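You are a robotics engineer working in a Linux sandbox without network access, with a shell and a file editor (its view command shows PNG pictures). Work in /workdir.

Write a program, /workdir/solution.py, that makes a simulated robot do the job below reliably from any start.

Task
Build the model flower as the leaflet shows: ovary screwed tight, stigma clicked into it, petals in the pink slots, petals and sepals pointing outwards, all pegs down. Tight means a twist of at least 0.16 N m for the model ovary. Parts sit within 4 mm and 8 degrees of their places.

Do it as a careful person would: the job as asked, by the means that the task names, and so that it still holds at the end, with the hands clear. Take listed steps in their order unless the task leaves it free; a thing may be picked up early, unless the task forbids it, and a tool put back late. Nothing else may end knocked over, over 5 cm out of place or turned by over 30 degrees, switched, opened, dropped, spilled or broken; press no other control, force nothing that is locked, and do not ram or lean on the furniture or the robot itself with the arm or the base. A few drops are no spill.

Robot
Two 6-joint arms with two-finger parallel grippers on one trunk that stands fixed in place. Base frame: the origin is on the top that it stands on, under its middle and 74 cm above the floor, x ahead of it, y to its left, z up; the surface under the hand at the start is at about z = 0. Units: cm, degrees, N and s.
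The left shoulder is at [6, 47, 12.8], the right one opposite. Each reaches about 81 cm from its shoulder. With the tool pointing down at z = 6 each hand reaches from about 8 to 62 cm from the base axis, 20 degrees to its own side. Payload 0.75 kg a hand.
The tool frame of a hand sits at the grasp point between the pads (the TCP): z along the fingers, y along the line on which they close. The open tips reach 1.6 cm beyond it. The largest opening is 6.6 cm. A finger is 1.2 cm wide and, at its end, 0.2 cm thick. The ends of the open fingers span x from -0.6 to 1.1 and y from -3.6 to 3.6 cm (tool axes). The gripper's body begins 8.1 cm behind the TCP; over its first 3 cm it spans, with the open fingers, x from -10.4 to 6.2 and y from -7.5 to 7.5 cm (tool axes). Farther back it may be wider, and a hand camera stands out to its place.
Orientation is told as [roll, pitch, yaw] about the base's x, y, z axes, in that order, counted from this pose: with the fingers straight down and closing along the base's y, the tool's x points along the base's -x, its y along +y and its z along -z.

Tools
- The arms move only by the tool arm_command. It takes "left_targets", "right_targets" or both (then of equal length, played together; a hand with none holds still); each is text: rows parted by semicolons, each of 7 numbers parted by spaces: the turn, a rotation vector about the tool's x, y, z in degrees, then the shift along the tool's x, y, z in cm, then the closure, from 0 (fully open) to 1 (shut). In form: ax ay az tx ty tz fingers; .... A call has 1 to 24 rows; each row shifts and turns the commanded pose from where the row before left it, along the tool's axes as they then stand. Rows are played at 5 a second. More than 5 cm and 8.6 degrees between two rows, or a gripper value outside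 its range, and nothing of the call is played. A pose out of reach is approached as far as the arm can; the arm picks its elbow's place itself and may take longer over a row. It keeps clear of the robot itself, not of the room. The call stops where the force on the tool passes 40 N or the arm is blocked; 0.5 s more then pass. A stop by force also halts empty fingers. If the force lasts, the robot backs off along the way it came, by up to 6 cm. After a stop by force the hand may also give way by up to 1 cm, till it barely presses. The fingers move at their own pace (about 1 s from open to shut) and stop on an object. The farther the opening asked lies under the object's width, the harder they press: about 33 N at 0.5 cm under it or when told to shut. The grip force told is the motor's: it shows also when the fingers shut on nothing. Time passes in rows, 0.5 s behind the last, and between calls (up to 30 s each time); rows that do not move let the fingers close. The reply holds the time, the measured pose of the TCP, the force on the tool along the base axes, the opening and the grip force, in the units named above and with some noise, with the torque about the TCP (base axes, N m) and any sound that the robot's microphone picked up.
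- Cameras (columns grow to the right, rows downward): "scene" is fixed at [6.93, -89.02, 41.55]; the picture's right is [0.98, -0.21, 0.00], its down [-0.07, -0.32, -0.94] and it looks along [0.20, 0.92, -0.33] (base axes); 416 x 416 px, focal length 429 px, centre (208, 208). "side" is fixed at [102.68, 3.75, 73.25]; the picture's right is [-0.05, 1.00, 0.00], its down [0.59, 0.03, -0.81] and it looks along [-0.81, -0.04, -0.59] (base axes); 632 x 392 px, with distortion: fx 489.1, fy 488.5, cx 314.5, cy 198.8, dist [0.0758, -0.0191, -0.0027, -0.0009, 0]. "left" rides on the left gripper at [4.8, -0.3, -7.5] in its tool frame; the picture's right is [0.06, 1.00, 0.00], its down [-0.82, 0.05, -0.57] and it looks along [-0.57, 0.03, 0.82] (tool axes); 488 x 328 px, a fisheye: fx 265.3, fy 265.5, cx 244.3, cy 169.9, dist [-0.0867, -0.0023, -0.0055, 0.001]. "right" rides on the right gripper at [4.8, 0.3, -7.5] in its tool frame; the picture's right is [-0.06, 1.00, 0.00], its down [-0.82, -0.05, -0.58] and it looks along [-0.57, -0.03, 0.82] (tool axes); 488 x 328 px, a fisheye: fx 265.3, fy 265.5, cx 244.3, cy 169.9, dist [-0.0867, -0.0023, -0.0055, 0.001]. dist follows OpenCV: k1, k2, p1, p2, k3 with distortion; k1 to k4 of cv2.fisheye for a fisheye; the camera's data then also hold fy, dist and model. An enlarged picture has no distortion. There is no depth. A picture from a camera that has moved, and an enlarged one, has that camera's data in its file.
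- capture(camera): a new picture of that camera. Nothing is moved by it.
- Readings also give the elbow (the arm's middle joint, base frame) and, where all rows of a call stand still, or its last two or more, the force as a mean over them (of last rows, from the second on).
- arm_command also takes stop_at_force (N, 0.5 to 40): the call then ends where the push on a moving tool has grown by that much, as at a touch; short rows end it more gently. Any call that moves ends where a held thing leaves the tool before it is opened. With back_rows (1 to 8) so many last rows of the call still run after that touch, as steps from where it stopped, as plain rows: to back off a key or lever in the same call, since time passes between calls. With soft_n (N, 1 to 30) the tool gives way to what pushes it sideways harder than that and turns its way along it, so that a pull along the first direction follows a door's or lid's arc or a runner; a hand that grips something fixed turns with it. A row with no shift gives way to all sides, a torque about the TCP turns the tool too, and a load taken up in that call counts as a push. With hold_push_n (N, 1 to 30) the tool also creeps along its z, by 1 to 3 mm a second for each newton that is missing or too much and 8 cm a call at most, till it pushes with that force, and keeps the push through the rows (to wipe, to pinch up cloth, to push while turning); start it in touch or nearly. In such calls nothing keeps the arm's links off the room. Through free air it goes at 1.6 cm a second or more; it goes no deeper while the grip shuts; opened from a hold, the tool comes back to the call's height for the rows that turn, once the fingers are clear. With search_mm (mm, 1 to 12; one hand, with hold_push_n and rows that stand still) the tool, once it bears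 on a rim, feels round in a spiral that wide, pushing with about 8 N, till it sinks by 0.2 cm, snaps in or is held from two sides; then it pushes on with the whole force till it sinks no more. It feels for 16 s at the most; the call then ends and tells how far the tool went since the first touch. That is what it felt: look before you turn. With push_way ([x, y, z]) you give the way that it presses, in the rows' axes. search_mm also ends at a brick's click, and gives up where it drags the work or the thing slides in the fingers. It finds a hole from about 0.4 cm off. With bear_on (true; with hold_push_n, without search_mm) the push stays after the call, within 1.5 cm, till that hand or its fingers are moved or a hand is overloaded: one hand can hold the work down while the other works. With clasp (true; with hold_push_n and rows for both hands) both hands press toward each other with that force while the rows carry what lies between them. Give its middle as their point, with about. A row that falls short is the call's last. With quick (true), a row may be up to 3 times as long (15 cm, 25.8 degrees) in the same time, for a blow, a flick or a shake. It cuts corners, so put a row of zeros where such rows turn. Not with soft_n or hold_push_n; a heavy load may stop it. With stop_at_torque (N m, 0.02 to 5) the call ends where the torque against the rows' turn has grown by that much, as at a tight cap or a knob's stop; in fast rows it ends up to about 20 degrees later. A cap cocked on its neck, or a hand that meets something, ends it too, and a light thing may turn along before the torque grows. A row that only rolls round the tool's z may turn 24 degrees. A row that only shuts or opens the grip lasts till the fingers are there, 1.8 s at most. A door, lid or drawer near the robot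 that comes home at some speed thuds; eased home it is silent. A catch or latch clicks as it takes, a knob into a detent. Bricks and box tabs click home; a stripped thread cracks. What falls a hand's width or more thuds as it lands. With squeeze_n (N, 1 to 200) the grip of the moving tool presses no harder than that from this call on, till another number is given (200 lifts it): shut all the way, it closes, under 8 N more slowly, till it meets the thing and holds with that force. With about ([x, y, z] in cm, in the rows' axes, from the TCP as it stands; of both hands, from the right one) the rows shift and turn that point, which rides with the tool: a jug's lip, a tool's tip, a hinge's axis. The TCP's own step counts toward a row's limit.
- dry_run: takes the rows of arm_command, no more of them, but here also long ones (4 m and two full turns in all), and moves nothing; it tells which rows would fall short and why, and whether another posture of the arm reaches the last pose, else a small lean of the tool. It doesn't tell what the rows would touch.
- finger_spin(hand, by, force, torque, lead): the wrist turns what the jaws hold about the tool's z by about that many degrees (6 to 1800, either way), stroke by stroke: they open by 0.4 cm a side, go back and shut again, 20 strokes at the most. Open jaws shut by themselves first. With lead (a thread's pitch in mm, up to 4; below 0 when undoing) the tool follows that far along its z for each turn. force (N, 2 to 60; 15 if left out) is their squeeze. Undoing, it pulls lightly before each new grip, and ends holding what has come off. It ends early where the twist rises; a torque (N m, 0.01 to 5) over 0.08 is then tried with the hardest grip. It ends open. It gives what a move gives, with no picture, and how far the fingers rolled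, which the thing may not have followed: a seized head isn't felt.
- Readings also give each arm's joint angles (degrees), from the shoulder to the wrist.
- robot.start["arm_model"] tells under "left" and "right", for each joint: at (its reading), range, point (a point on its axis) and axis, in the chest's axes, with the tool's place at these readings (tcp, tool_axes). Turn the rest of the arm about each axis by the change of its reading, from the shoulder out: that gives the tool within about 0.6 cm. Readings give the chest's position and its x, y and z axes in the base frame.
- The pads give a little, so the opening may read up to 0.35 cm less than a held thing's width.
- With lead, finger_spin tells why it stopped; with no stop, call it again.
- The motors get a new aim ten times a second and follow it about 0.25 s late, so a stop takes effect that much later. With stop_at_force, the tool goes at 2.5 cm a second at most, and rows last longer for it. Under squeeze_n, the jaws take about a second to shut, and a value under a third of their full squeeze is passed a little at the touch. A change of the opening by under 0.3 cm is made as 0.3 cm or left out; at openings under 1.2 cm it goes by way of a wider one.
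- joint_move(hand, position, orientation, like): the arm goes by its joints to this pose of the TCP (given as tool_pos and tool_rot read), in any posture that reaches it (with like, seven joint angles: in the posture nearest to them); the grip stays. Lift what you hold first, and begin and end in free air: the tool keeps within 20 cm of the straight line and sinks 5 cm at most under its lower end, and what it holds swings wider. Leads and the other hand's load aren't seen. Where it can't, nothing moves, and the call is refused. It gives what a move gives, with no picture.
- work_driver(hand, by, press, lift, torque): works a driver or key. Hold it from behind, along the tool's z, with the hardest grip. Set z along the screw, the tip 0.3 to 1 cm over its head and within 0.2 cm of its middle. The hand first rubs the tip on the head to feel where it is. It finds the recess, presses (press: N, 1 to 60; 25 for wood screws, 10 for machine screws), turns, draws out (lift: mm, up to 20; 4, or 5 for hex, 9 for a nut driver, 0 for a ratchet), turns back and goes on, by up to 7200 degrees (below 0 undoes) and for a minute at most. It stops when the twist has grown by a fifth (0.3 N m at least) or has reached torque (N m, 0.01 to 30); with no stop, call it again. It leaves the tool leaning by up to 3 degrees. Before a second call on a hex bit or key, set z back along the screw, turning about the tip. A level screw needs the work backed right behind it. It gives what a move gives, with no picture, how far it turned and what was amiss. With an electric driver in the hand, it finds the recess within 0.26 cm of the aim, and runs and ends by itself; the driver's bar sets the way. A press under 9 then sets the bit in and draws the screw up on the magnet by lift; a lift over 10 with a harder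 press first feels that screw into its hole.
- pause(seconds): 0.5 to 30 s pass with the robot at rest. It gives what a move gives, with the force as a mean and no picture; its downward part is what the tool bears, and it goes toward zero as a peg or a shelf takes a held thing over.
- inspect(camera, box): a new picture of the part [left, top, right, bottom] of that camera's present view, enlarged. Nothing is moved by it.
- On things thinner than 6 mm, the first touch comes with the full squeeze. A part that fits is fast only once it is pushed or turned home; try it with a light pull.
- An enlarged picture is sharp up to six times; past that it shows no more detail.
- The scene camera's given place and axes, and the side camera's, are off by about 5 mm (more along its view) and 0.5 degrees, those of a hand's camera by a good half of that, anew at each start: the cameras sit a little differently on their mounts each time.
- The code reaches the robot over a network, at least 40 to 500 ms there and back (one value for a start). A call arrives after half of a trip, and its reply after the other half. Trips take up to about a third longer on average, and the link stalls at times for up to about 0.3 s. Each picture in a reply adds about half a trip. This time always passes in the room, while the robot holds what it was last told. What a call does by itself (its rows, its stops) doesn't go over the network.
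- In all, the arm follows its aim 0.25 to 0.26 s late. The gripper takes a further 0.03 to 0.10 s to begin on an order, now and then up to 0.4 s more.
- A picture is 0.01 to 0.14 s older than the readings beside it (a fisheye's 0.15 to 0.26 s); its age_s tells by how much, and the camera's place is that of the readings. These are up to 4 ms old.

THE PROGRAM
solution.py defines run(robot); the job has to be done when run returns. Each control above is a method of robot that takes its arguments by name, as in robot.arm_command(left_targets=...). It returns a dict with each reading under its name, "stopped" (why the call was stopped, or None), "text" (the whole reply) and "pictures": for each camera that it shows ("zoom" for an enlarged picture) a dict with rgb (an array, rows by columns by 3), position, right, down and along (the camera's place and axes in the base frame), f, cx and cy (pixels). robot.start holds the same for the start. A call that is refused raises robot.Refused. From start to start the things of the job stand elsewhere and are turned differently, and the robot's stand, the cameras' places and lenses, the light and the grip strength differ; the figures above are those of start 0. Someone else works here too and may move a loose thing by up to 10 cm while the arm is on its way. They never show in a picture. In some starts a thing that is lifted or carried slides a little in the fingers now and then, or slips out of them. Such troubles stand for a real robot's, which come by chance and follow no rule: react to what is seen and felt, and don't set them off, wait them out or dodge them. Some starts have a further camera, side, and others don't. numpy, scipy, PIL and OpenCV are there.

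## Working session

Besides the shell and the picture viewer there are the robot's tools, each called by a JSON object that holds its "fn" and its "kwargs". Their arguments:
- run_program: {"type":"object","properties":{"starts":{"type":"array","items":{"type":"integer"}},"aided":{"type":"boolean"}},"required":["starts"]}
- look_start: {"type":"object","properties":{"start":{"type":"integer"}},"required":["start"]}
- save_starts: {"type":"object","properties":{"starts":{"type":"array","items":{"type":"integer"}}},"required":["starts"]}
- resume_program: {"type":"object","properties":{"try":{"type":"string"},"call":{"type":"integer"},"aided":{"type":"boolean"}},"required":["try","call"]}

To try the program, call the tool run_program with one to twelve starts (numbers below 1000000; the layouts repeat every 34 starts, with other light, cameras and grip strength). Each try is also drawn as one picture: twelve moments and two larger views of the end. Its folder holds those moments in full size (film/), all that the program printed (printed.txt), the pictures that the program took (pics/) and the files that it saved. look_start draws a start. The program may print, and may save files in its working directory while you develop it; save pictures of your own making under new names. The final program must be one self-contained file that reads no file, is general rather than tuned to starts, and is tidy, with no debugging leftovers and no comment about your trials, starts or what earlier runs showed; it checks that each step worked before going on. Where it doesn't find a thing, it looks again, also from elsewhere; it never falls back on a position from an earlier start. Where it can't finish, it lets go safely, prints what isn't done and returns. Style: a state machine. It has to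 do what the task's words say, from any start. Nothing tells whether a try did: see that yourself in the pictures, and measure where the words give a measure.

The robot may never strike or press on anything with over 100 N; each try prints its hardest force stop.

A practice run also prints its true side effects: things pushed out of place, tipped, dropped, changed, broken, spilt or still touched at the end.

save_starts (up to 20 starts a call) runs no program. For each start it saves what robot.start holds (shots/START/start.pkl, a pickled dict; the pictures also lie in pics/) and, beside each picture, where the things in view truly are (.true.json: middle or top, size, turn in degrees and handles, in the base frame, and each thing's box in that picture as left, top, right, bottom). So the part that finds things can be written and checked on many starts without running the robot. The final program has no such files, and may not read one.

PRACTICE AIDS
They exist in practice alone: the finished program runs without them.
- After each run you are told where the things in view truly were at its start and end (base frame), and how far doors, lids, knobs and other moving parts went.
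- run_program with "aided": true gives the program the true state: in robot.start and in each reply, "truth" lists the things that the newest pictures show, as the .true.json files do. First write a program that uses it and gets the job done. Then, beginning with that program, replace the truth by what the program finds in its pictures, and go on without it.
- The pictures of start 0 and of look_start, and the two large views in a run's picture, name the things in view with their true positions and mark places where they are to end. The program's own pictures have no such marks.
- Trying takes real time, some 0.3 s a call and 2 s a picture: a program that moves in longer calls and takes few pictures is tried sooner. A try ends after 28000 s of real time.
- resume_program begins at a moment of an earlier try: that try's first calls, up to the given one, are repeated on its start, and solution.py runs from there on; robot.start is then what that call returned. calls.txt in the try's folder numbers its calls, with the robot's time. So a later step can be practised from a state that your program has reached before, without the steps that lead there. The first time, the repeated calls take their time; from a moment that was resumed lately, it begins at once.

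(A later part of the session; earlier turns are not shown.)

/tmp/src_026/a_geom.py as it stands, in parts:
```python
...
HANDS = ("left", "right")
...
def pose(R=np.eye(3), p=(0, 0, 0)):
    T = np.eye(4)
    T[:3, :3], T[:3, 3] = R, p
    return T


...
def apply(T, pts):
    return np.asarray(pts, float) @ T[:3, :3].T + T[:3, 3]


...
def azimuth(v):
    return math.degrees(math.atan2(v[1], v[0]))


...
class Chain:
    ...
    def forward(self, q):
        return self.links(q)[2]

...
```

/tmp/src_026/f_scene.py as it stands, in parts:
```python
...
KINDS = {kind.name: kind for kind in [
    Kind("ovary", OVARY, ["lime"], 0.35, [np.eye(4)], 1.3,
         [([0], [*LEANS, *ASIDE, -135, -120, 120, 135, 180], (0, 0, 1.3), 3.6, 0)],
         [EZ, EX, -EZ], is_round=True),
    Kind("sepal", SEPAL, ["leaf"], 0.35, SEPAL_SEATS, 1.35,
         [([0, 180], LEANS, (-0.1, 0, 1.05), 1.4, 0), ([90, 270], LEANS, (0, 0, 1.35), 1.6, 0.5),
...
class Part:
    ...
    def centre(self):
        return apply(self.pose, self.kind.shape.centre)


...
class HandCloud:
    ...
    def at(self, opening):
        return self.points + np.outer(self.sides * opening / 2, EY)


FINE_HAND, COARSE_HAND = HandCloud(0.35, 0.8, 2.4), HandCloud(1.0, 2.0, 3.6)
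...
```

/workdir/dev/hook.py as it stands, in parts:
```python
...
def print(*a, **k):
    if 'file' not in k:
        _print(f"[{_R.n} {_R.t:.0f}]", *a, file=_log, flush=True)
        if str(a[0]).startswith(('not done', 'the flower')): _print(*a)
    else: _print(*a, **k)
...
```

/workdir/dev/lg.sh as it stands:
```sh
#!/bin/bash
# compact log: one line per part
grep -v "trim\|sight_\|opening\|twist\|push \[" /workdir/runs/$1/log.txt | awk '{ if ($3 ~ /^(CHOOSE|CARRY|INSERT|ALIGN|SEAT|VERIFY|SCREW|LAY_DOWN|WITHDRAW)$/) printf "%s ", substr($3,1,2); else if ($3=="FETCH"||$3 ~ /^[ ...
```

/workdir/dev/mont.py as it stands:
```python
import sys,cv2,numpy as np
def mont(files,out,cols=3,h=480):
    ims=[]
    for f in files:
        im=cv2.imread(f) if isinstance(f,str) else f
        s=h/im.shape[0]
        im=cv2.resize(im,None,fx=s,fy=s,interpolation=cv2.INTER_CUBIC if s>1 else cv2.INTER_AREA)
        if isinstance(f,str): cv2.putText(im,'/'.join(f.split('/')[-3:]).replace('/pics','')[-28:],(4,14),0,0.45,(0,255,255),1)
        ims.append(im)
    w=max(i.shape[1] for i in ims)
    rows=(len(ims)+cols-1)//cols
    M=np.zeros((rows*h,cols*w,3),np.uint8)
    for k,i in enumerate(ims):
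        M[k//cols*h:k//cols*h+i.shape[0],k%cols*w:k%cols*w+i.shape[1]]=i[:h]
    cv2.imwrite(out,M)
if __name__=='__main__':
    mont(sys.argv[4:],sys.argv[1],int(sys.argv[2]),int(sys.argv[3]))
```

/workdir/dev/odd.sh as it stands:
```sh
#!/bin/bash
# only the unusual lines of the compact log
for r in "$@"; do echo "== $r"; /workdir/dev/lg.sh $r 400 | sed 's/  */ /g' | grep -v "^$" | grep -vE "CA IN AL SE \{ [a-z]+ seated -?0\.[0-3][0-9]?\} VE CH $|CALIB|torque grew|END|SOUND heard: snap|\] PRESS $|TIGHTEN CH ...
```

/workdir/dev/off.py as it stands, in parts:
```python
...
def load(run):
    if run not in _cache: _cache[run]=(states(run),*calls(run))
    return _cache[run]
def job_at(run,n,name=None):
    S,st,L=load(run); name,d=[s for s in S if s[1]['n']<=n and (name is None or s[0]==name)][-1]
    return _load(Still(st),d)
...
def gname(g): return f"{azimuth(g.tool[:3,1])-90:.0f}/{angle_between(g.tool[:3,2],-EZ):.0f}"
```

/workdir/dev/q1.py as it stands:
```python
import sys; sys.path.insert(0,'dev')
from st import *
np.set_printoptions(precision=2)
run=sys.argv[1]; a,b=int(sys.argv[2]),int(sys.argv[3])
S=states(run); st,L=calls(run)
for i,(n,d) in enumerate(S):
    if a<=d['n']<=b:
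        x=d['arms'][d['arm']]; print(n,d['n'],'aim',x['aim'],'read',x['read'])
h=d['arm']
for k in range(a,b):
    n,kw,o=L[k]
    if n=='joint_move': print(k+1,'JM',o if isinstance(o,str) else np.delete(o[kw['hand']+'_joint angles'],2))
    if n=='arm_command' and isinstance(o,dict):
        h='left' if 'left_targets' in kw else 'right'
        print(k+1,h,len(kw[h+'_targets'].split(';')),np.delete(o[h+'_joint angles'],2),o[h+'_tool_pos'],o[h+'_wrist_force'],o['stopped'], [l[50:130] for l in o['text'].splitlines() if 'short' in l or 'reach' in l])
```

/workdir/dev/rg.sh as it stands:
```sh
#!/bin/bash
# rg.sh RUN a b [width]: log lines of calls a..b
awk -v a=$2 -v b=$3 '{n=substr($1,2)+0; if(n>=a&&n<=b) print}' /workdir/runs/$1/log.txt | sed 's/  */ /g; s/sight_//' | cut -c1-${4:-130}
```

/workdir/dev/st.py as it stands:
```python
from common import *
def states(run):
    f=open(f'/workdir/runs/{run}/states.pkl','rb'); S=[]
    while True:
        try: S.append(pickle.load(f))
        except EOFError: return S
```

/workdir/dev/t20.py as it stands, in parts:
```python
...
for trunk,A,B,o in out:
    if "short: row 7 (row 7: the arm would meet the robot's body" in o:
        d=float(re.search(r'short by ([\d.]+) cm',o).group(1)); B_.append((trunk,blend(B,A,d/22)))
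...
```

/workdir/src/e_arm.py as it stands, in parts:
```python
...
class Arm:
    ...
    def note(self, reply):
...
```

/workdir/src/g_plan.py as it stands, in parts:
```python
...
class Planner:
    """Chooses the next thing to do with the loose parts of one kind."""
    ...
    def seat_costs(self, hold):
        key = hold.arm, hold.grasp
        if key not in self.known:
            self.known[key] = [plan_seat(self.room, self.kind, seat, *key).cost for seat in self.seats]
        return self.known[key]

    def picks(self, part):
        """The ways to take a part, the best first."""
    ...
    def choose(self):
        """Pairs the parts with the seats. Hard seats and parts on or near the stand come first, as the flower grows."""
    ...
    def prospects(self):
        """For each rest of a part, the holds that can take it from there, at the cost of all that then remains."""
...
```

```bash
cd /workdir; cat > dev/t45.py <<'E'
from off import *
import re
rows=[]
for r in sorted(glob.glob('/workdir/runs/027_*')):
    run=r.split('/')[-1]; S=states(run)
    for (n0,d0),(n,d) in zip(S,S[1:]):
        if n=='seat':
            a=d['arms'][d['arm']]; rows.append((a['read'][2],a['read'][2]+a['offsets'][2],d['n']-d0['n'],run[-3:],d['plan'][0][0],round(a['read'][4])))
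rows.sort()
for r in rows[:22]: print(np.round(r[:2]),*r[2:])
a=np.array([r[:3] for r in rows])
for lo,hi in((0,25),(25,30),(30,35),(35,45),(45,60),(60,200)):
    m=(a[:,0]>=lo)&(a[:,0]<hi); print(lo,hi,m.sum(),a[m,2].mean().round(1))
E
cd dev; python t45.py; cat > t46.py <<'E'
from off import *
import re
for r in sorted(glob.glob('/workdir/runs/02[67]_*')):
    run=r.split('/')[-1]; S,st,L=load(run)
    for n,c in enumerate(L,1):
        if isinstance(c[2],dict) and 'meet the robot' in c[2]['text']:
            j=job_at(run,n-1); h=[k for k in c[1] if 'targets' in k][0].split('_')[0]; a=j.arms[HANDS.index(h)]; a.note(c[2])
            out=[]
            for T in(a.tool,a.chain.forward(a.read)):
                P=apply(T,FINE_HAND.at(a.opening)); rr=np.linalg.norm((P-a.chain.shoulder)[:,:2],axis=1)
                dd=np.hypot(np.maximum(rr-10.7,0),np.maximum(P[:,2]-9,0))+np.minimum(np.maximum(rr-10.7,P[:,2]-9),0); k=(dd-FINE_HAND.pads).argmin()
                out.append(f'{dd[k]:.1f}/{(dd-FINE_HAND.pads)[k]:.1f} at {FINE_HAND.at(a.opening)[k].round(1)} r{rr[k]:.1f} z{P[k,2]:.1f}')
            print(run[-7:],n,h,a.read.round(0),a.opening,*out,re.findall(r'short by [\d.]+',c[2]['text'])[-1])
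    _cache=None; import off; off._cache.clear()
E
python t46.py
```

```text
[5. 5.] 29 t68 petal 84
[16. 17.] 12 t81 stamen 105
[22. 22.] 29 t91 stamen 104
[24. 24.] 3 t96 stamen 101
[27. 27.] 29 t93 stamen 104
[28. 29.] 22 t84 stamen 90
[31. 31.] 4 101 stamen 87
[31. 32.] 3 t93 petal 100
[31. 31.] 5 t68 petal 70
[32. 33.] 5 t81 stigma 102
[33. 33.] 4 101 petal 105
[33. 33.] 6 t93 stamen 89
[34. 34.] 9 t83 stamen 107
[34. 34.] 3 101 sepal 102
[34. 34.] 4 t68 sepal 97
[35. 35.] 6 t79 stamen 99
[35. 35.] 15 t79 sepal 96
[35. 35.] 3 t79 sepal 96
[35. 36.] 29 t76 petal 96
[36. 36.] 4 t92 stamen 95
[36. 36.] 9 t68 petal 93
[36. 36.] 11 t91 sepal 90
0 25 4 18.2
25 30 2 25.5
30 35 11 5.8
35 45 64 5.8
45 60 72 4.9
60 200 60 5.4
start65 315 right [ 43. -15. 150. -11.  56. -30.] 2.89 0.4/0.2 at [ 2.9  4.  -5.6] r11.1 z8.9 1.0/0.8 at [ 2.9  4.  -5.6] r11.7 z8.7 short by 0.5
start65 330 right [ 43. -14. 150. -11.  56. -30.] 2.92 0.4/0.2 at [ 2.9  4.1 -5.6] r11.1 z8.8 1.0/0.8 at [ 2.9  4.1 -5.6] r11.7 z8.6 short by 0.5
start81 253 left [ 23.  -6. 143. -18.  75. 158.] 2.72 1.6/1.4 at [-2.1  3.7 -3.5] r12.2 z9.3 1.1/1.0 at [-2.1  3.7 -3.5] r11.8 z9.1 short by 0.3
start81 318 left [ 18. -13. 146. -15.  70. -29.] 2.48 1.5/1.3 at [ 1.8 -3.6 -3.5] r12.1 z9.3 1.1/0.9 at [ 1.8 -3.6 -3.5] r11.8 z9.2 short by 0.4
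start81 324 left [ 19. -13. 146. -15.  70. -28.] 2.54 1.4/1.3 at [ 1.8 -3.6 -3.5] r12.1 z9.4 1.1/0.9 at [ 1.8 -3.6 -3.5] r11.8 z9.2 short by 0.4
start81 330 left [ 23.  -6. 143. -18.  75. 158.] 2.48 1.6/1.5 at [-2.1  3.6 -3.5] r12.3 z9.4 1.2/1.0 at [-2.1  3.6 -3.5] r11.9 z9.2 short by 0.4
```

```bash
cd /workdir; cat dev/t21.py | head -30; grep -l "out of reach" runs/*/log.txt | tr '\n' ' '; dev/rg.sh 027_start76 0 999 | grep -B3 -A8 "trim 6 False" | head -24
```

```text
from common import *
np.set_printoptions(precision=2)
B_,free=pickle.load(open('dev/selfcol.pkl','rb')); S=np.array([6,-47.])
HC=HandCloud(.35,.6,.8); H=HC.at(6.6)
def cyl(P,R,Z,c): a=np.hypot(*(P[:,:2]-c).T)-R; b=P[:,2]-Z; return np.hypot(np.maximum(a,0),np.maximum(b,0))+np.minimum(np.maximum(a,b),0)
Ts=[T for t,T in B_ if not t]; PP=[apply(T,H) for T in Ts]; PP2=[(P[P[:,2]<14],np.flatnonzero(P[:,2]<14)) for P in PP]
keep=[i for i,(P,_) in enumerate(PP2) if len(P)]
def d(x): return np.array([cyl(PP2[i][0],x[0],x[1],S+x[2:4]).min() for i in keep])
r=least_squares(d,[11,7,0,0],loss='soft_l1',f_scale=.3,diff_step=.01,x_scale=1); print(r.x,np.percentile(r.fun,[1,5,25,50,75,95,99]))
x=r.x; rows=[]
for i in keep:
    P,ix=PP2[i]; e=cyl(P,x[0],x[1],S+x[2:4]); k=e.argmin(); rows.append([e[k],*H[ix[k]],P[k,2],azimuth(P[k,:2]-S)])
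rows=np.array(rows)
for name,m in [('finger tip',rows[:,3]>-2),('finger',(rows[:,3]<=-2)&(rows[:,3]>-6.9)),('rail',(rows[:,3]<=-8)&(np.abs(rows[:,2])>4.1)),('camera',(rows[:,1]>3.9)),('housing',rows[:,1]<-3.9),('wrist',(rows[:,3]<-11.3)&(abs(rows[:,1])<3.9))]:
    if m.any(): print(name,m.sum(),np.percentile(rows[m,0],[0,5,25,50,75,95,100]))
for a in range(-20,130,15):
    m=(rows[:,5]>=a)&(rows[:,5]<a+15)&(rows[:,3]>-8)
    if m.sum()>3: print('az',a,m.sum(),np.percentile(rows[m,0],[5,50,95]))
for z in range(0,10):
    m=(rows[:,4]>=z)&(rows[:,4]<z+1)&(rows[:,3]>-8)
    if m.sum()>3: print('z',z,m.sum(),np.percentile(rows[m,0],[5,50,95]))
Ts=[T for t,T in B_ if t]; PP=[apply(T,H) for T in Ts]
r=least_squares(lambda x:np.array([cyl(P,x[0],x[1],x[2:4]).min() for P in PP]),[5.5,4,0,0],loss='soft_l1',f_scale=.3,diff_step=.01); print('trunk',r.x,np.percentile(r.fun,[1,5,25,50,75,95,99]))
runs/026_start37/log.txt runs/026_start65/log.txt runs/027_start68/log.txt runs/027_start81/log.txt runs/027_start84/log.txt [218 349] ALIGN
[220 352] held True pic 64 q 0.92 t 0.92 seen 0.41 n1 [-0. -0. 0.02 0.01 0.02 -0. ]
[220 352] stand True pic 64 q 0.96 t 0.95 seen 0.26 n1 [ 0.01 0.03 0.01 -0.05 0.27 0.05]
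[226 357] trim 6 False [ 0.38 -0.33 -1.02 0.24 0.53 0.02] -> [ 0.11 -0.27 0.2 0.62 1.18 -0.25]
[227 357] held True pic 65 q 1.00 t 1.00 seen 0.41 n1 [ 0.01 -0. -0.03 0.05 0.23 0.11]
[227 357] stand True pic 65 q 0.92 t 0.92 seen 0.26 n1 [-0. 0.02 -0.17 0.02 0.02 0.01]
[233 362] trim 6 False [ 0.07 -0.28 0.01 0.49 1.4 -0.13] -> [ 0.11 -0.27 0.37 1.42 0.59 -1.05]
[234 362] held True pic 66 q 0.85 t 0.85 seen 0.40 n1 [ 0. -0. 0.01 0.07 -0. 0.13]
[234 362] stand True pic 66 q 0.98 t 0.98 seen 0.20 n1 [ 0.03 0.06 0.2 0.06 0.1 -0. ]
[240 368] trim 6 False [ 0.1 -0.2 0.59 1.39 0.7 -0.91] -> [ 0.08 -0.14 0.47 1.13 0.76 -0.75]
[241 368] held True pic 67 q 0.91 t 0.91 seen 0.40 n1 [ 0. -0. -0. 0.13 0.09 0.14]
[241 368] stand True pic 67 q 0.95 t 0.95 seen 0.22 n1 [-0.01 -0.06 -0.05 -0.07 0.11 -0.09]
[247 373] trim 6 False [ 0.1 -0.21 0.43 0.9 0.85 -0.67] -> [-0.01 -0.18 0.73 1.08 1.09 -0.86]
[247 373] SEAT
[250 377] petal seated 0.14
[252 380] VERIFY
[253 380] stand True pic 68 q 0.89 t 0.89 seen 0.62 n1 [-0.01 0.01 0. -0.12 -0.11 0.09]
[253 380] fitted petal True pic 68 q 0.81 t 0.81 seen 0.50 n1 [-0.08 -0.11 0.18 1.08 2.56 1.12]
[253 380] CHOOSE
[253 380] FETCH petal [39. 37.3 2.8] [-0.1 -0. 1. ] left 0/20 0.47 
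[255 384] part pic 69 q 0.89 t 0.89 seen 0.93 n1 [-0.19 0.21 -0.05 1.13 -0.14 0.03]
--
[266 398] ALIGN
[268 400] held True pic 72 q 0.83 t 0.83 seen 0.41 n1 [ 0. -0. -0. -0.09 0.08 -0.09]
```

```bash
cd /workdir; python dev/q1.py 027_start76 218 250 | cut -c1-120; python dev/t21.py 2>&1 | tail -n 32
```

```text
align 218 aim [ 58.42  43.08  26.14  20.35 102.66 -86.03] read [ 58.3   41.86  31.    20.2  100.73 -87.25]
seat 247 aim [ 57.89  45.89  31.94  21.13  98.13 -86.89] read [ 57.89  46.42  35.39  20.93  96.28 -87.19]
219 left 8 [ 58.3  49.9  25.1  20.8 104.  -85.4] [29.45, -4.1, 16.53] [-2.0, 1.6, 0.1] None []
221 left 1 [ 58.3  50.2  25.3  20.5 103.5 -85.7] [29.58, -4.18, 16.18] [0.3, 0.1, 1.6] None []
222 left 1 [ 58.3  50.2  26.7  20.1 102.4 -85.7] [29.71, -4.22, 15.46] [0.8, 0.2, 0.2] None []
223 left 1 [ 58.3  50.2  26.7  20.2 102.4 -85.7] [29.68, -4.27, 15.47] [0.9, -0.8, 2.0] None []
224 left 1 [ 58.3  50.1  28.1  20.2 101.3 -86.1] [29.78, -4.28, 14.8] [4.4, -5.4, 3.6] None []
225 left 1 [ 58.2  47.6  30.6  20.5 100.  -86.5] [29.58, -4.18, 16.0] [5.6, -9.9, 1.9] None []
226 left 1 [ 58.3  47.8  31.5  20.1  99.4 -86.9] [29.67, -4.16, 15.31] [0.2, -0.3, 1.2] None []
228 left 1 [ 58.1  47.8  32.5  20.4  98.4 -86.8] [29.73, -4.25, 14.8] [2.4, -3.0, 3.2] None []
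229 left 1 [ 58.   47.8  33.7  20.6  97.4 -86.8] [29.81, -4.26, 14.31] [7.6, -10.5, 1.3] None []
230 left 1 [ 58.   46.4  34.8  20.9  97.2 -88.5] [29.64, -4.08, 15.13] [4.9, -7.8, 1.1] None []
231 left 1 [ 58.   46.2  35.5  21.   96.5 -87. ] [29.6, -4.14, 14.97] [1.8, 0.9, 6.3] None []
232 left 1 [ 57.9  46.2  35.6  21.1  96.2 -87.7] [29.7, -4.18, 14.9] [1.3, -0.6, 1.9] None []
233 left 1 [ 57.9  46.2  35.5  21.1  96.5 -87.2] [29.67, -4.13, 14.95] [-3.3, 5.2, -2.0] None []
235 left 1 [ 57.9  46.2  35.5  21.2  96.3 -87.1] [29.66, -4.22, 14.97] [0.6, -0.9, -1.5] None []
236 left 3 [ 57.9  47.4  33.1  21.2  98.7 -86.6] [29.55, -4.05, 15.07] [-3.9, 6.2, 0.4] None []
237 left 1 [ 57.9  47.6  32.9  21.4  98.3 -86.5] [29.63, -4.21, 14.96] [3.4, -3.2, 4.5] None []
238 left 1 [ 57.8  47.4  33.4  21.3  97.9 -86.8] [29.72, -4.21, 14.88] [1.0, -2.2, 0.2] None []
239 left 1 [ 57.9  47.1  33.4  21.2  97.8 -86.9] [29.7, -4.23, 15.19] [5.5, -8.7, -0.1] None []
240 left 1 [ 57.9  46.9  34.   21.1  97.5 -86.9] [29.69, -4.2, 15.07] [0.8, 0.6, -1.1] None []
242 left 1 [ 57.9  46.9  33.9  21.   97.3 -86.9] [29.7, -4.26, 15.12] [2.9, -5.3, 1.1] None []
243 left 1 [ 57.9  46.9  34.   21.   97.2 -86.9] [29.7, -4.27, 15.09] [4.4, -5.1, 1.8] None []
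244 left 1 [ 58.   46.9  34.2  21.   97.  -86.9] [29.7, -4.31, 15.0] [3.1, -4.9, 1.6] None []
245 left 1 [ 57.9  46.7  34.5  21.   97.1 -87.9] [29.65, -4.17, 14.94] [6.4, -9.8, 1.7] None []
246 left 1 [ 58.   46.6  34.7  20.9  97.1 -86.9] [29.65, -4.14, 15.01] [-1.9, 3.9, -1.6] None []
247 left 1 [ 57.9  46.5  35.2  20.9  96.4 -87.2] [29.78, -4.22, 14.77] [5.4, -7.3, 3.8] None []
248 left 7 [ 57.9  48.3  33.8  20.8  97.2 -87.5] [29.81, -4.29, 13.71] [-5.0, 7.9, 0.7] None []
249 left 2 [ 57.9  48.2  34.1  21.   97.  -87.5] [29.82, -4.3, 13.7] [-2.1, 5.6, 5.8] None []
250 left 3 [ 57.8  48.3  33.9  21.   97.2 -87.2] [29.82, -4.3, 13.7] [-1.6, 2.3, -0.9] None []
[10.52  9.06  0.58  0.41] [-1.87 -1.16 -0.46 -0.01  0.38  2.68  4.48]
finger tip 258 [-1.69 -0.64 -0.13  0.32  0.85  3.71  5.69]
finger 231 [-1.19 -0.66 -0.22  0.06  0.33  0.76  1.07]
rail 64 [-1.55 -1.2  -0.75 -0.47  0.02  0.36  0.97]
camera 63 [-1.83 -1.57 -1.05 -0.58 -0.33  0.1   4.45]
housing 56 [-2.36 -2.23 -1.37 -0.87 -0.32  0.28  5.07]
wrist 2 [-1.02 -1.   -0.94 -0.86 -0.78 -0.72 -0.7 ]
az -20 31 [-0.5   0.1   1.92]
az -5 54 [-0.66 -0.25  3.83]
az 10 67 [-0.72  0.13  3.21]
az 25 77 [-0.36  0.43  2.85]
az 40 56 [-0.12  0.27  1.14]
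az 55 72 [-1.06 -0.17  1.94]
az 70 74 [-1.03 -0.46  0.63]
az 85 53 [-0.63  0.26  2.93]
az 100 37 [-0.19  0.81  1.92]
az 115 5 [0.98 1.15 3.08]
z 0 6 [-1.64 -0.95 -0.33]
z 2 14 [-0.41  0.17  0.6 ]
z 3 10 [-0.35  0.35  0.81]
z 4 16 [-0.6   0.21  1.02]
z 5 27 [-0.33  0.36  0.85]
z 6 30 [-0.55  0.24  0.9 ]
z 7 58 [-1.21  0.11  0.81]
z 8 218 [-0.8  -0.23  0.57]
z 9 100 [-0.01  0.27  0.83]
trunk [ 4.57  8.7   0.24 -0.06] [-1.88 -1.44 -0.59 -0.06  0.67  6.65 11.14]
```

```bash
cd /workdir; dev/rg.sh 027_start101 263 296 | grep -v trim; cat > dev/t47.py <<'E'
from off import *
run,n,kind=sys.argv[1],int(sys.argv[2]),KINDS[sys.argv[3]]
j=job_at(run,n,'choose'); sc=j.scene; P=Planner(sc,kind)
for p in sc.loose:
    if p.kind is kind:
        print(p.centre.round(1),'up',p.pose[2,:3].round(2),'yaw',round(azimuth(p.pose[:3,0])),len(p.failures))
        print('  picks',[(m.arm.hand[0]+gname(m.grasp),round(float(m.cost),1),round(float(min(P.seat_costs(m))),1)) for m in P.picks(p)[:16]])
for up,row in zip(kind.rests,P.prospects()): print(up.round(1),[(m.arm.hand[0]+gname(m.grasp),round(float(m.cost),1)) for m in row[:7]])
pl=P.choose(); print(pl and (pl.cost,pl.pick.arm.hand,gname(pl.pick.grasp),pl.spot))
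E
cd dev; sed -i 's/^def gname.*/def gname(g): return f"{azimuth(g.tool[:3,1])-90:.0f}\/{-math.degrees(math.atan2(np.cross(g.tool[:3,1],EZ)@g.tool[:3,2],-g.tool[2,2])):.0f}"/' off.py; python t47.py 027_start101 306 sepal;  python t47.py 027_start101 275 sepal; cd ..; R=runs/027_start101; ls $R | grep -E "o0(7[5-9]|8[0-3])"
```

```text
[263 422] stand True pic 75 q 0.88 t 0.88 seen 0.75 n1 [-0.01 0. -0.05 -0.07 0.29 0.01]
[263 422] fitted sepal True pic 75 q 0.91 t 0.91 seen 0.72 n1 [ 0.06 0.05 0.08 -0.56 3.33 -0.39]
[263 422] CHOOSE
[263 422] FETCH sepal [ 25.8 -44.8 1.5] [ 0.2 -1. -0. ] right -90/90 16.25 RELAY
[265 427] part pic 76 q 0.92 t 0.92 seen 1.00 n1 [ 0.02 0.09 0.23 0.24 0.82 -0.44]
[269 433] opening 0.87
[269 433] CARRY
[270 433] held True pic 77 q 0.93 t 0.93 seen 0.93 n1 [ 0.02 -0.04 0.03 -0. 1.59 0.61]
[270 433] LAY_DOWN
[275 444] CHOOSE
[275 444] FETCH sepal [ 16.3 -16.4 1.5] [ 0.2 -1. 0. ] right -90/40 10.05 RELAY
[277 448] part pic 78 q 0.86 t 0.86 seen 0.98 n1 [-0.01 0.09 -0.08 -0.21 0.35 0.68]
[284 457] opening 1.48
[284 457] CARRY
[285 457] held True pic 79 q 0.84 t 0.84 seen 0.70 n1 [-0.12 -0.04 -0.02 -1.14 0.24 -0.09]
[285 457] LAY_DOWN
[292 470] CHOOSE
[292 470] FETCH sepal [10.5 12.3 1. ] [-0.3 -0. 0.9] left 0/10 0.08 
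[295 476] part pic 80 q 0.16 t 0.16 seen 1.00 n9 [ 1.36 -0.13 1.35 -79.35 125.5 6.57]
[295 476] opening 4.58
[295 476] SURVEY
[10.9 10.1  1.5] up [0.23 0.97 0.  ] yaw 37 0
  picks []
[-0.3  0.   0.9] [('l0/-0', 0.0), ('l0/-10', 0.1), ('l0/10', 0.1), ('l0/-20', 0.2), ('l0/-30', 0.5), ('l90/-0', 0.5), ('l-90/-0', 0.5)]
[0.2 1.  0. ] [('l90/40', 2.5), ('l90/50', 3.6), ('r90/40', 6.9), ('l90/90', 11.3), ('r90/90', 11.3), ('l-90/-105', 11.7), ('r-90/-105', 11.7)]
[ 0.2 -1.   0. ] [('l-90/40', 6.9), ('r-90/40', 6.9), ('l-90/90', 15.7), ('r-90/90', 15.7), ('l90/-105', 16.2), ('r90/-105', 16.2), ('l-90/105', 16.4)]
[1. 0. 0.] [('l0/50', 1.4), ('l0/40', 2.1), ('l-180/-60', 2.1), ('r-180/-60', 9.1), ('r0/50', 9.3), ('r0/40', 9.5)]
[-0.2  0.  -1. ] [('l-90/-140', 13.2), ('r-90/-140', 13.2), ('l90/-140', 17.7), ('r90/-140', 17.7), ('l0/-160', 18.8), ('l-180/160', 18.8), ('r0/-160', 18.8)]
None
[ 16.3 -16.4   1.5] up [ 0.24 -0.97  0.  ] yaw -30 0
  picks [('r-90/90', 1.6, 1000.0), ('r90/-105', 2.0, 1000.0), ('r-90/105', 2.2, 1000.0), ('r90/-120', 2.7, 1000.0), ('r-90/120', 3.0, 1000.0), ('l90/-75', 3.6, 1000.0), ('r90/-75', 3.6, 1000.0), ('l90/-60', 3.6, 1000.0), ('r90/-60', 3.6, 1000.0), ('r-90/50', 3.7, 1000.0), ('l-90/50', 3.7, 1000.0), ('r-90/40', 3.9, 1000.0), ('l-90/40', 4.1, 1000.0), ('r90/-140', 5.5, 1000.0)]
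[-0.3  0.   0.9] [('l0/-0', 0.0), ('l0/-10', 0.1), ('l0/10', 0.1), ('l0/-20', 0.2), ('l0/-30', 0.5), ('l90/-0', 0.5), ('l-90/-0', 0.5)]
[0.2 1.  0. ] [('l90/40', 2.5), ('l90/50', 3.6), ('r90/40', 6.9), ('l90/90', 11.3), ('r90/90', 11.3), ('l-90/-105', 11.7), ('r-90/-105', 11.7)]
[ 0.2 -1.   0. ] [('l-90/40', 6.9), ('r-90/40', 6.9), ('l-90/90', 15.7), ('r-90/90', 15.7), ('l90/-105', 16.2), ('r90/-105', 16.2), ('l-90/105', 16.4)]
[1. 0. 0.] [('l0/50', 1.4), ('l0/40', 2.1), ('l-180/-60', 2.1), ('r-180/-60', 9.1), ('r0/50', 9.3), ('r0/40', 9.5)]
[-0.2  0.  -1. ] [('l-90/-140', 13.2), ('r-90/-140', 13.2), ('l90/-140', 17.7), ('r90/-140', 17.7), ('l0/-160', 18.8), ('l-180/160', 18.8), ('r0/-160', 18.8)]
(np.float64(10.046906891000463), 'right', '-90/40', array([[ 0.821, -0.491,  0.293,  8.284],
       [ 0.462,  0.871,  0.165, 11.033],
       [-0.336,  0.   ,  0.942,  1.418],
       [ 0.   ,  0.   ,  0.   ,  1.   ]]))
o075_fitted.jpg
o075_stand.jpg
o076_part.jpg
o077_held.jpg
o078_part.jpg
o079_held.jpg
o080_part.jpg
```

```bash
cd /workdir; R=runs/027_start101; python dev/mont.py /tmp/m.jpg 4 330 $R/o077_held.jpg $R/o078_part.jpg $R/o079_held.jpg $R/o080_part.jpg; python dev/q1.py 027_start101 285 293 | cut -c1-130; dev/rg.sh 027_start101 285 292 | grep trim; cat dev/t23.py
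```

```text
lay_down 285 aim [  72.78   38.13   77.94    6.94  114.35 -160.76] read [  73.02   40.06   78.93    6.87  113.88 -161.14]
choose 292 aim [ 69.26  33.82  77.49  51.52  62.84 115.07] read [ 69.61  35.98  77.58  51.45  62.85 114.72]
fetch 292 aim [ 69.26  33.82  77.49  51.52  62.84 115.07] read [ 69.61  35.98  77.58  51.45  62.85 114.72]
286 right 24 [ 71.8  33.8  59.7  52.3  70.3 124.9] [9.84, 12.36, 20.7] [-0.5, 0.4, 1.1] None []
287 right 5 [ 72.6  39.   74.7  53.5  61.6 115.9] [9.13, 10.16, 6.94] [-0.1, 1.0, 0.9] None []
288 right 6 [ 72.6  41.3  75.4  55.1  59.7 112.9] [9.17, 10.29, 4.58] [-0.5, -1.7, 2.7] None []
289 right 1 [ 73.   41.2  75.3  54.1  58.7 113.6] [9.16, 10.5, 4.47] [1.0, 2.3, -1.2] None []
290 right 1 [ 73.1  41.   75.5  53.7  58.  114.1] [9.21, 10.59, 4.45] [2.4, 2.2, 3.0] None []
291 right 1 [ 73.3  41.   75.5  53.5  58.  114.3] [9.04, 10.57, 4.44] [-0.2, 0.9, 2.3] None []
292 right 6 [ 69.6  36.   77.6  51.5  62.9 114.6] [11.75, 8.34, 7.8] [0.8, 6.5, -0.7] None []
293 right 12 [  8.7 -32.6 111.1   3.8 103.2   8.4] [23.24, -43.03, 27.33] [0.8, 1.1, 1.3] None []
[290 467] trim 2 False [ 0.17 0.28 -0.24 0.54 -0.2 -0.5 ] -> [ 0. -0.03 -0.2 0.46 1.42 0.53]
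from t19 import *
k=int(sys.argv[1]); name=sys.argv[2]; near=np.array([float(v) for v in sys.argv[3:5]])
sc=make(k); K=KINDS[name]
part=min([p for p in sc.loose if p.kind is K],key=lambda p:np.linalg.norm(p.centre[:2]-near))
for KK in KINDS.values():
    if KK is K: break
    for p,seat in zip([p for p in sc.loose if p.kind is KK],KK.seats): sc.loose.remove(p); sc.fitted.append(Part(KK,seat))
print('stand',sc.stand[:3,3],'leaflet',untwist(sc.leaflet),'boards',[untwist(b)[[0,1,5]] for b in sc.boards])
print('part',part.centre,'z',part.pose[:3,2],'x',part.pose[:3,0],'near',[(p.kind.name,p.centre.round(0)) for p in sc.loose if p is not part and np.linalg.norm(p.centre-part.centre)<9])
room=Room(sc,part); rows=[]
for arm in sc.arms:
  for g in K.grasps:
    for spin in (K.spins if abs(part.pose[2,2])>.9 else K.spins[::12]):
        T=part.pose@spin@g.tool
        if T[2,2]>-.3: continue
        q=arm.chain.inverse(T)
        if q is None: continue
        st=[(T,g.width+2*SLACK),(shift(1.5*EZ)@T,g.width),(T@STANDOFF,g.wide)]
        pts=apply(T,FINE_HAND.at(st[0][1])); r=np.minimum(room.parts(pts),sc.solids(pts+GRAZE*EZ))-FINE_HAND.pads
        rows.append((room.for_hand(*st),arm.hand[0],gname(g),round(strain(arm,T),1),q.round(0),arm.solve(T@STANDOFF) is not None,arm.solve(shift(3*EZ)@T) is not None,round(r.min(),2),pts[r.argmin()].round(1),FINE_HAND.points[r.argmin()].round(1)))
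for r in sorted(rows,key=lambda r:-r[0])[:7]: print(round(r[0],2),*r[1:])
```

View /tmp/m.jpg

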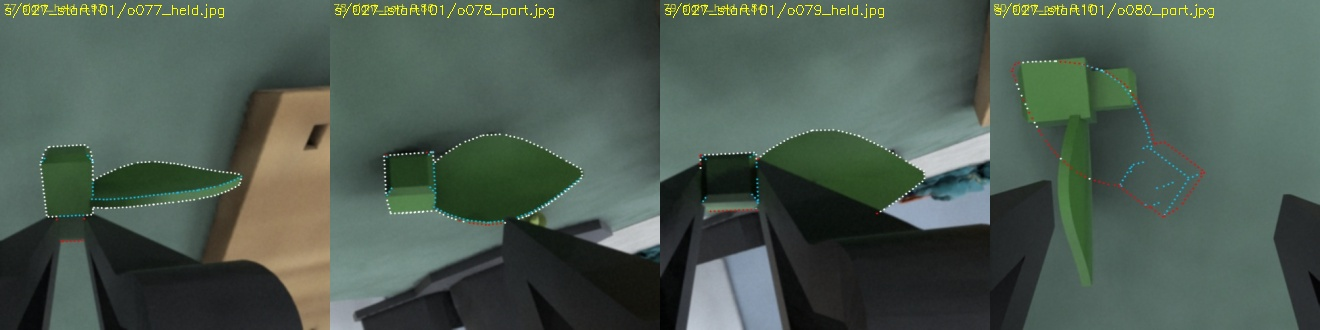

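```bash
cd /workdir; python dev/mont.py /tmp/m.jpg 2 420 start0/pics/000_side.png start0/pics/000_scene.png
```

```text
(no output)
```

View /tmp/m.jpg

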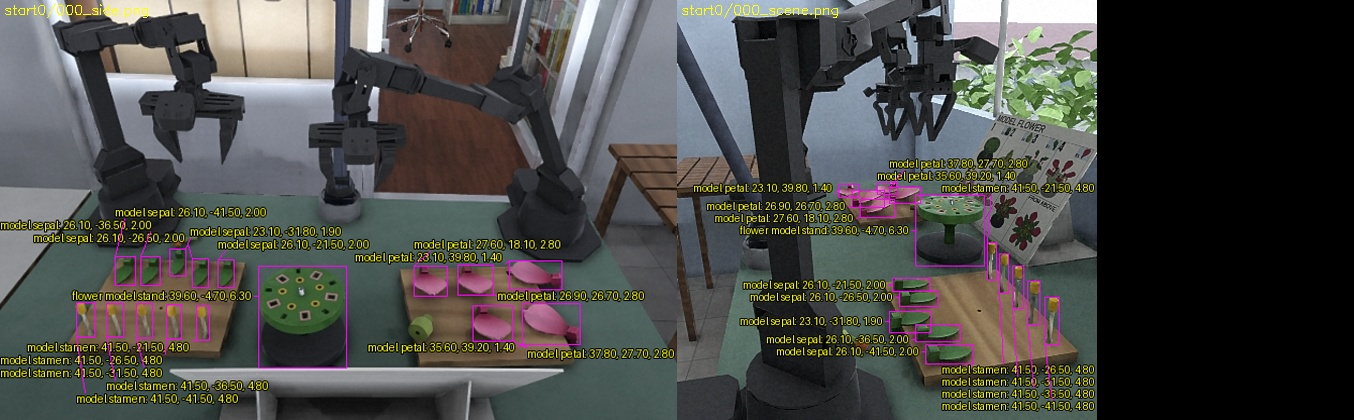

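```bash
cd /workdir; dev/odd.sh 027_start{68,72,76,79,83,84,91,92,93,96} | grep -vE "SURVEY \{ cpu [0-9.]+\} \{ missing \{\} boards 2 leaflet True\} CH $|ovary seated 0.[345][0-9]?\} VE CH (SC )+$|\] FINISH \{ the flower is built|\] INSPECT \{ fitted .* loose \[\]\} CH $" | sed 's/FETCH //; s/\[ */[/g' | cut -c1-175
```

```text
== 027_start68
[115 256] sepal [26.3 -21.7 2.1] [-0. -0.1 1. ] right 0/10 0.1 CA IN AL SE { sepal seated 0.56} VE CH 
[215 423] petal [23.6 39.6 1.4] [-0.3 0. 1. ] left 0/30 2.6 CA IN AL SE { petal seated 1.35} WI IN AL WI IN 
[270 515] GIVE_BACK LA { interrupted: out of reach} 
[271 518] RECOVER CA LA 
[275 528] STOPPED stopped in row 10 (left hand): the arm was blocked; the commanded pose is now the measured one { interrupted: stopped in row 10 (left hand): the arm was bloc
[275 528] RECOVER CA LA CH 
[305 579] petal [28.1 17.9 2.8] [-0. -0. 1.] left 0/10 0.38 CA IN AL SE { petal seated 1.47} WI IN IN AL SE { petal seated 0.22} VE CH 
[356 663] petal [27.3 26.5 2.8] [-0.1 0. 1. ] left -180/10 4.63 RELAY CA LA CH 
[389 728] petal [23.4 39.7 2.6] [-0.2 -0. 1. ] left 0/0 5.32 RELAY CA LA CH 
[402 756] petal [13.5 5.7 0.5] [-0.5 -0. 0.9] right 0/10 0.61 CA IN AL SE { petal seated 1.36} WI IN AL SE { petal seated 0.06} VE CH 
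[431 805] stigma [13.5 -33. 0.8] [1. -0. 0.] right 0/90 8.47 RELAY CA LA CH 
[524 969] stamen [41.8 -31.8 4.8] [-0. 0. 1.] right 0/10 1.54 CA IN 
[532 985] SOUND heard: thud 
[532 985] STOPPED stopped in row 7 (right hand): the held thing left the tool; the commanded pose is now the measured one { interrupted: stopped in row 7 (right hand): the hel
[532 985] RECOVER CA 
[533 988] LOST { lost a stamen} 
[534 989] SURVEY { missing {} boards 2 leaflet True} CH 
[584 1080] stamen [48.9 -28.2 0.6] [1. 0. 0.] right 0/90 9.69 RELAY CA LA CH 
== 027_start72
[51 76] ovary [40.4 14.3 3.8] [1. 0. -0.] left 0/90 6.92 RELAY CA LA CH 
[65 113] ovary [16.2 -7.3 1.8] [1. -0. -0.] right 0/50 1.98 CH 
[68 119] ovary [16.8 -7.3 1.9] [1. 0. -0.] right 0/105 7.05 RELAY CA LA CH 
[81 137] ovary [16.1 -7.6 1.8] [1. 0. -0.] right 0/50 2.2 CH 
[83 140] ovary [17.8 -8.1 3.1] [0.3 -0.1 1. ] right 0/10 0.11 CH 
[85 144] ovary [17.9 -7.5 1.8] [1. 0. -0.] right 0/105 7.28 RELAY CA LA CH 
[99 168] ovary [10.2 -11.5 1.9] [1. 0. -0.] left 0/50 2.63 CH 
[166 292] sepal [26. -20.1 2. ] [-0.1 0.1 1. ] right 0/10 0.08 CA IN IN AL SE { sepal seated 0.05} VE CH 
== 027_start76
[124 223] sepal [28.7 -25.8 2.1] [-0. -0.1 1. ] right -180/0 0.33 CA IN AL SE { sepal seated 1.29} WI IN AL SE { sepal seated -0.02} VE CH 
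[379 520] stigma [37.4 -31.5 3.7] [0. 0. 1.] right 0/10 0.08 CA IN AL SE { stigma seated 0.51} VE CH 
== 027_start79
[51 77] ovary [31.9 17.5 3.1] [0. 0. 1.] left 0/0 0.0 
[54 97] SURVEY { missing {} boards 2 leaflet True} CH 
[64 109] ovary [32.1 17.5 2.7] [-0. 0. 1.] left 0/0 0.0 
[66 116] SURVEY { missing {} boards 2 leaflet True} CH 
[76 128] ovary [31.7 17.6 3.1] [0.2 -0.1 1. ] left 0/10 0.22 
[88 149] ovary [32.1 17.6 1.9] [0.1 -0. -1. ] left 0/135 8.16 RELAY CH 
[377 546] stigma [30.3 -26.7 3.7] [-0. -0. 1.] right 0/10 0.09 CA IN AL SE { stigma seated 1.37} WI IN AL SE { stigma seated 0.37} VE CH 
== 027_start83
[51 76] ovary [50.6 19.8 1.6] [0.9 0. -0.4] left 0/90 7.22 RELAY CA LA CH 
[64 113] ovary [45.7 11.6 1.8] [1. 0. -0.] left 0/50 1.87 CH 
[293 444] petal [21.7 37.7 1.4] [-0.3 -0.1 0.9] left 0/0 0.16 CA IN AL WI IN IN AL SE { petal seated 0.1} VE CH 
[321 479] stigma [9.7 -29.2 0.8] [1. 0. 0.] right 0/90 7.35 RELAY CA LA CH 
[372 549] stamen [42.6 -32.3 4.8] [-0. 0. 1.] right 0/0 0.05 CA IN AL SE { stamen seated 0.6} VE CH 
== 027_start84
[51 88] ovary [37.8 23. 3.8] [1. 0. -0.] left 0/90 6.92 RELAY CA LA CH 
[64 126] ovary [15.5 16. 1.8] [1. 0. 0.] left 0/50 1.9 CH 
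[403 666] stamen [36.9 -26.3 4.8] [0. -0. 1.] right 0/20 3.21 CA IN AL { interrupted: out of reach} 
== 027_start91
[51 86] ovary [40.5 15.9 3.9] [1. 0. -0.] left 0/90 7.03 RELAY 
[54 106] SURVEY { missing {} boards 2 leaflet True} CH 
[64 120] ovary [35.1 21.6 3.7] [1. 0. -0.] left 0/60 2.48 CA IN IN 
[75 140] GIVE_BACK LA CH 
[80 150] ovary [10.4 11.8 1.8] [1. 0. 0.] left 0/50 2.15 CH 
[82 155] ovary [11.7 11.7 2. ] [-0. -0.1 -1. ] left 0/120 8.98 RELAY CH 
[274 468] petal [38.4 36.8 2.8] [-0.1 -0. 1. ] left 0/20 1.23 CA IN 
[281 480] GIVE_BACK LA CH 
[343 581] petal [27.4 28. 2.8] [-0.1 -0. 1. ] left 0/10 0.17 CA IN AL SE { petal seated 0.47} VE CH 
== 027_start92
[51 82] ovary [39.7 18.8 3.7] [1. 0. -0.] left 0/60 3.68 CA IN 
[68 121] GIVE_BACK LA CH 
[272 431] petal [29. 29.6 2.8] [-0.1 0. 1. ] left 0/0 0.0 CA IN AL WI IN IN AL SE { petal seated 0.03} VE CH 
[344 527] petal [20.4 42. 0.4] [-0.5 0.2 0.8] left 0/60 7.3 RELAY CH 
[346 531] petal [20.3 42.2 0.5] [-0.5 0.2 0.8] left 0/60 15.26 RELAY CA LA CH 
[359 554] petal [11.6 18. 0.5] [-0.5 -0. 0.9] left 0/20 0.31 CA IN AL SE { petal seated 1.44} WI IN AL SE { petal seated 0.11} VE CH 
[390 593] stigma [14.2 -27.6 0.9] [1. 0. 0.] right 0/90 7.4 RELAY CA LA CH 
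[470 691] stamen [41.3 -42. 4.8] [0. 0. 1.] right 0/10 0.48 CA IN AL SE { stamen seated 1.32} WI IN AL SE { stamen seated -0.01} VE CH 
== 027_start93
[162 285] sepal [29.6 -37.1 2. ] [-0.1 0. 1. ] right 0/0 0.01 CA IN AL SE { sepal seated 1.31} WI IN AL SE { sepal seated -0.0} VE CH 
[192 325] sepal [21.1 -25.6 1.7] [-0. -0. 1.] right 90/20 0.84 CA IN AL SE { sepal seated 1.33} WI IN AL SE { sepal seated -0.0} VE CH 
[236 388] petal [23.7 40.5 2.8] [-0.1 -0. 1. ] left 0/10 0.13 CA IN AL WI IN IN AL WI IN IN AL SE { petal seated 0.15} VE CH 
[325 515] stigma [37.3 -26.3 3.7] [-0. 0. 1.] right 0/20 0.61 CA IN 
[333 528] GIVE_BACK LA CH 
[339 537] stigma [37.7 -26.2 4.9] [0.1 0. 1. ] right 0/50 2.59 
[341 541] SURVEY { missing {} boards 2 leaflet True} CH 
[352 556] stigma [31. -26.9 0.7] [-0.2 -0.1 1. ] right 0/20 0.51 CH 
[393 617] stamen [42.8 -15.5 4.8] [0. -0. 1.] right 0/50 2.66 CH 
[501 764] stamen [44.4 -30.6 4.8] [0. 0. 1.] right 0/50 11.65 RELAY CA LA CH 
== 027_start96
[127 252] sepal [12.7 -26.3 0.9] [-0.3 0.1 0.9] right 0/20 0.24 CA IN AL SE { sepal seated 1.2} WI IN AL SE { sepal seated 0.1} VE CH 
[198 358] sepal [32.9 -13.8 1.3] [-0.2 -0. -1. ] right -90/160 18.91 RELAY CA LA CH 
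[211 381] sepal [17.9 -15.2 1.3] [-0.2 -0. -1. ] right 90/140 13.86 RELAY CA LA CH 
[336 585] stigma [36.7 -31.5 3.7] [0. 0. 1.] right 0/10 0.07 CA IN AL SE { stigma seated 1.37} WI IN AL SE { stigma seated 0.35} VE CH 
[383 654] stamen [41.9 -42.2 4.8] [0. 0. 1.] right 0/10 1.07 CA IN AL SE { stamen seated 0.43} VE CH 
```

```bash
cd /workdir; for s in 72:51:102 79:51:90 91:51:84 92:51:68 101:64:98; do IFS=: read a b c <<< "$s"; echo == $a; dev/rg.sh 027_start$a $b $c | grep -E "part pic|held|stand [TF]" | cut -c1-110; done
```

```text
== 72
[54 95] part pic 24 q 0.96 t 0.96 seen 1.00 n1 [-0.1 -0.03 0.15 0.06 0.46 1.93]
[60 102] held True pic 25 q 0.93 t 0.93 seen 1.00 n1 [-0.01 -0.03 0.28 0.28 0.53 -0. ]
[68 119] part pic 26 q 1.00 t 1.00 seen 1.00 n1 [ 0.15 0.59 0.06 0.35 -2.59 1.37]
[70 123] part pic 27 q 1.00 t 1.00 seen 1.00 n1 [-0.05 -0.01 -0.09 -0.14 0.73 -0.36]
[75 129] held True pic 28 q 0.93 t 0.93 seen 1.00 n1 [ 0.03 0.01 -0.01 -0.14 0.22 -0.2 ]
[83 140] part pic 29 q 0.56 t 0.56 seen 1.00 n9 [-0.76 2.28 1.43 69.69 54.35 59.99]
[85 144] part pic 30 q 0.97 t 0.97 seen 1.00 n9 [ -0.13 -1.37 0.78 -71.64 -54.14 -59.19]
[87 147] part pic 31 q 1.00 t 1.00 seen 1.00 n1 [0.06 0.06 0.02 0.04 0.14 0.16]
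[92 154] held True pic 32 q 0.98 t 0.98 seen 1.00 n1 [ 0. 0.01 0.03 -0.27 -0.22 0.27]
[102 175] part pic 33 q 0.98 t 0.98 seen 1.00 n1 [-0.01 0.01 0.25 0.18 -2.03 0.09]
== 79
[54 97] part pic 24 q 0.47 t 0.47 seen 1.00 n9 [ -0.06 0.52 -0.5 4.25 -11.59 162.74]
[66 116] part pic 30 q 0.45 t 0.45 seen 1.00 n9 [ 0.15 0.67 -0.2 11.09 -5.87 -23.08]
[78 136] part pic 36 q 0.42 t 0.42 seen 0.97 n9 [ -0.35 1.23 -1.14 -19.54 -0.07 -145.87]
[90 158] part pic 42 q 0.98 t 0.98 seen 0.99 n9 [ -0.43 1.3 2.34 76.6 75.07 -46.09]
== 91
[54 106] part pic 24 q 0.00 t 0.00 seen 1.00 n9 [ 0. -0. 0. -0. 0. -0.]
[66 126] part pic 30 q 0.97 t 0.97 seen 1.00 n1 [-0.09 -0.11 -0.09 -0.15 -1.05 -0.46]
[73 135] held True pic 31 q 0.86 t 0.86 seen 0.97 n1 [ 0.03 0.05 0.1 0.17 0.6 -0.23]
[75 140] held True pic 32 q 0.61 t 0.61 seen 0.82 n30 [ 0.03 0.02 0.37 -0.24 19.63 -0.61]
[75 140] stand True pic 32 q 0.64 t 0.64 seen 0.72 n1 [ 0.15 0.17 -0.08 0.13 0.24 -0.14]
[82 155] part pic 33 q 0.58 t 0.58 seen 1.00 n9 [ 1.66 -0.41 3.59 117.31 -23.55 -102.64]
[84 162] part pic 34 q 1.00 t 1.00 seen 1.00 n9 [ -1.34 -0.88 2.02 -22.83 77.8 11.09]
== 92
[54 102] part pic 24 q 0.97 t 0.97 seen 1.00 n1 [-0.28 0.03 0.12 0.1 -0.48 -4.03]
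[62 111] held True pic 25 q 0.95 t 0.95 seen 1.00 n1 [-0.11 -0.02 -0.15 0.21 1.21 -0.43]
[64 115] held False pic 26 q 0.49 t 0.49 seen 0.94 n30 [ 0.14 0.03 0.43 -0.07 22.07 -0.29]
[64 115] stand True pic 26 q 0.65 t 0.65 seen 0.65 n1 [ 0.16 0.1 0.05 0.04 0.44 -0.1 ]
[66 118] held False pic 27 q 0.53 t 0.53 seen 0.94 n30 [ 0.09 0.01 0.34 0.14 18.39 -0.63]
[66 118] stand False pic 27 q 0.56 t 0.44 seen 0.86 n13 [ 0.12 -0.12 -0.06 -0.11 0.35 -0.2 ]
[68 121] held False pic 28 q 0.47 t 0.47 seen 0.86 n30 [-0.07 0.02 0.61 -0.3 22.87 -0.4 ]
[68 121] stand False pic 28 q 0.40 t 0.40 seen 0.04 n9 [-0.03 0.06 -0.02 -0.04 0. -0.3 ]
== 101
[67 120] part pic 26 q 0.95 t 0.95 seen 1.00 n1 [ 0.15 -0.41 0.07 0.01 -2.97 -0.97]
[69 124] part pic 27 q 0.93 t 0.93 seen 1.00 n1 [-0.16 -0.06 -0.09 0.09 -0.45 1.96]
[74 131] held True pic 28 q 0.64 t 0.64 seen 1.00 n30 [ 0.28 -0.04 -0.04 -0.5 34.89 0.02]
[77 138] held True pic 29 q 0.77 t 0.77 seen 1.00 n2 [ 0.06 0. -0. 1.29 8.52 -0.14]
[77 138] stand True pic 29 q 0.99 t 0.99 seen 0.76 n1 [-0.03 -0.03 -0.11 0.3 -0.47 0.06]
[86 155] part pic 30 q 0.15 t 0.15 seen 1.00 n9 [ 0.52 1.42 -1.1 -4.98 -4.96 -96.9 ]
[98 174] part pic 36 q 0.99 t 0.99 seen 1.00 n1 [ 0. -0.02 -0.23 0.07 -0.04 0.32]
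```

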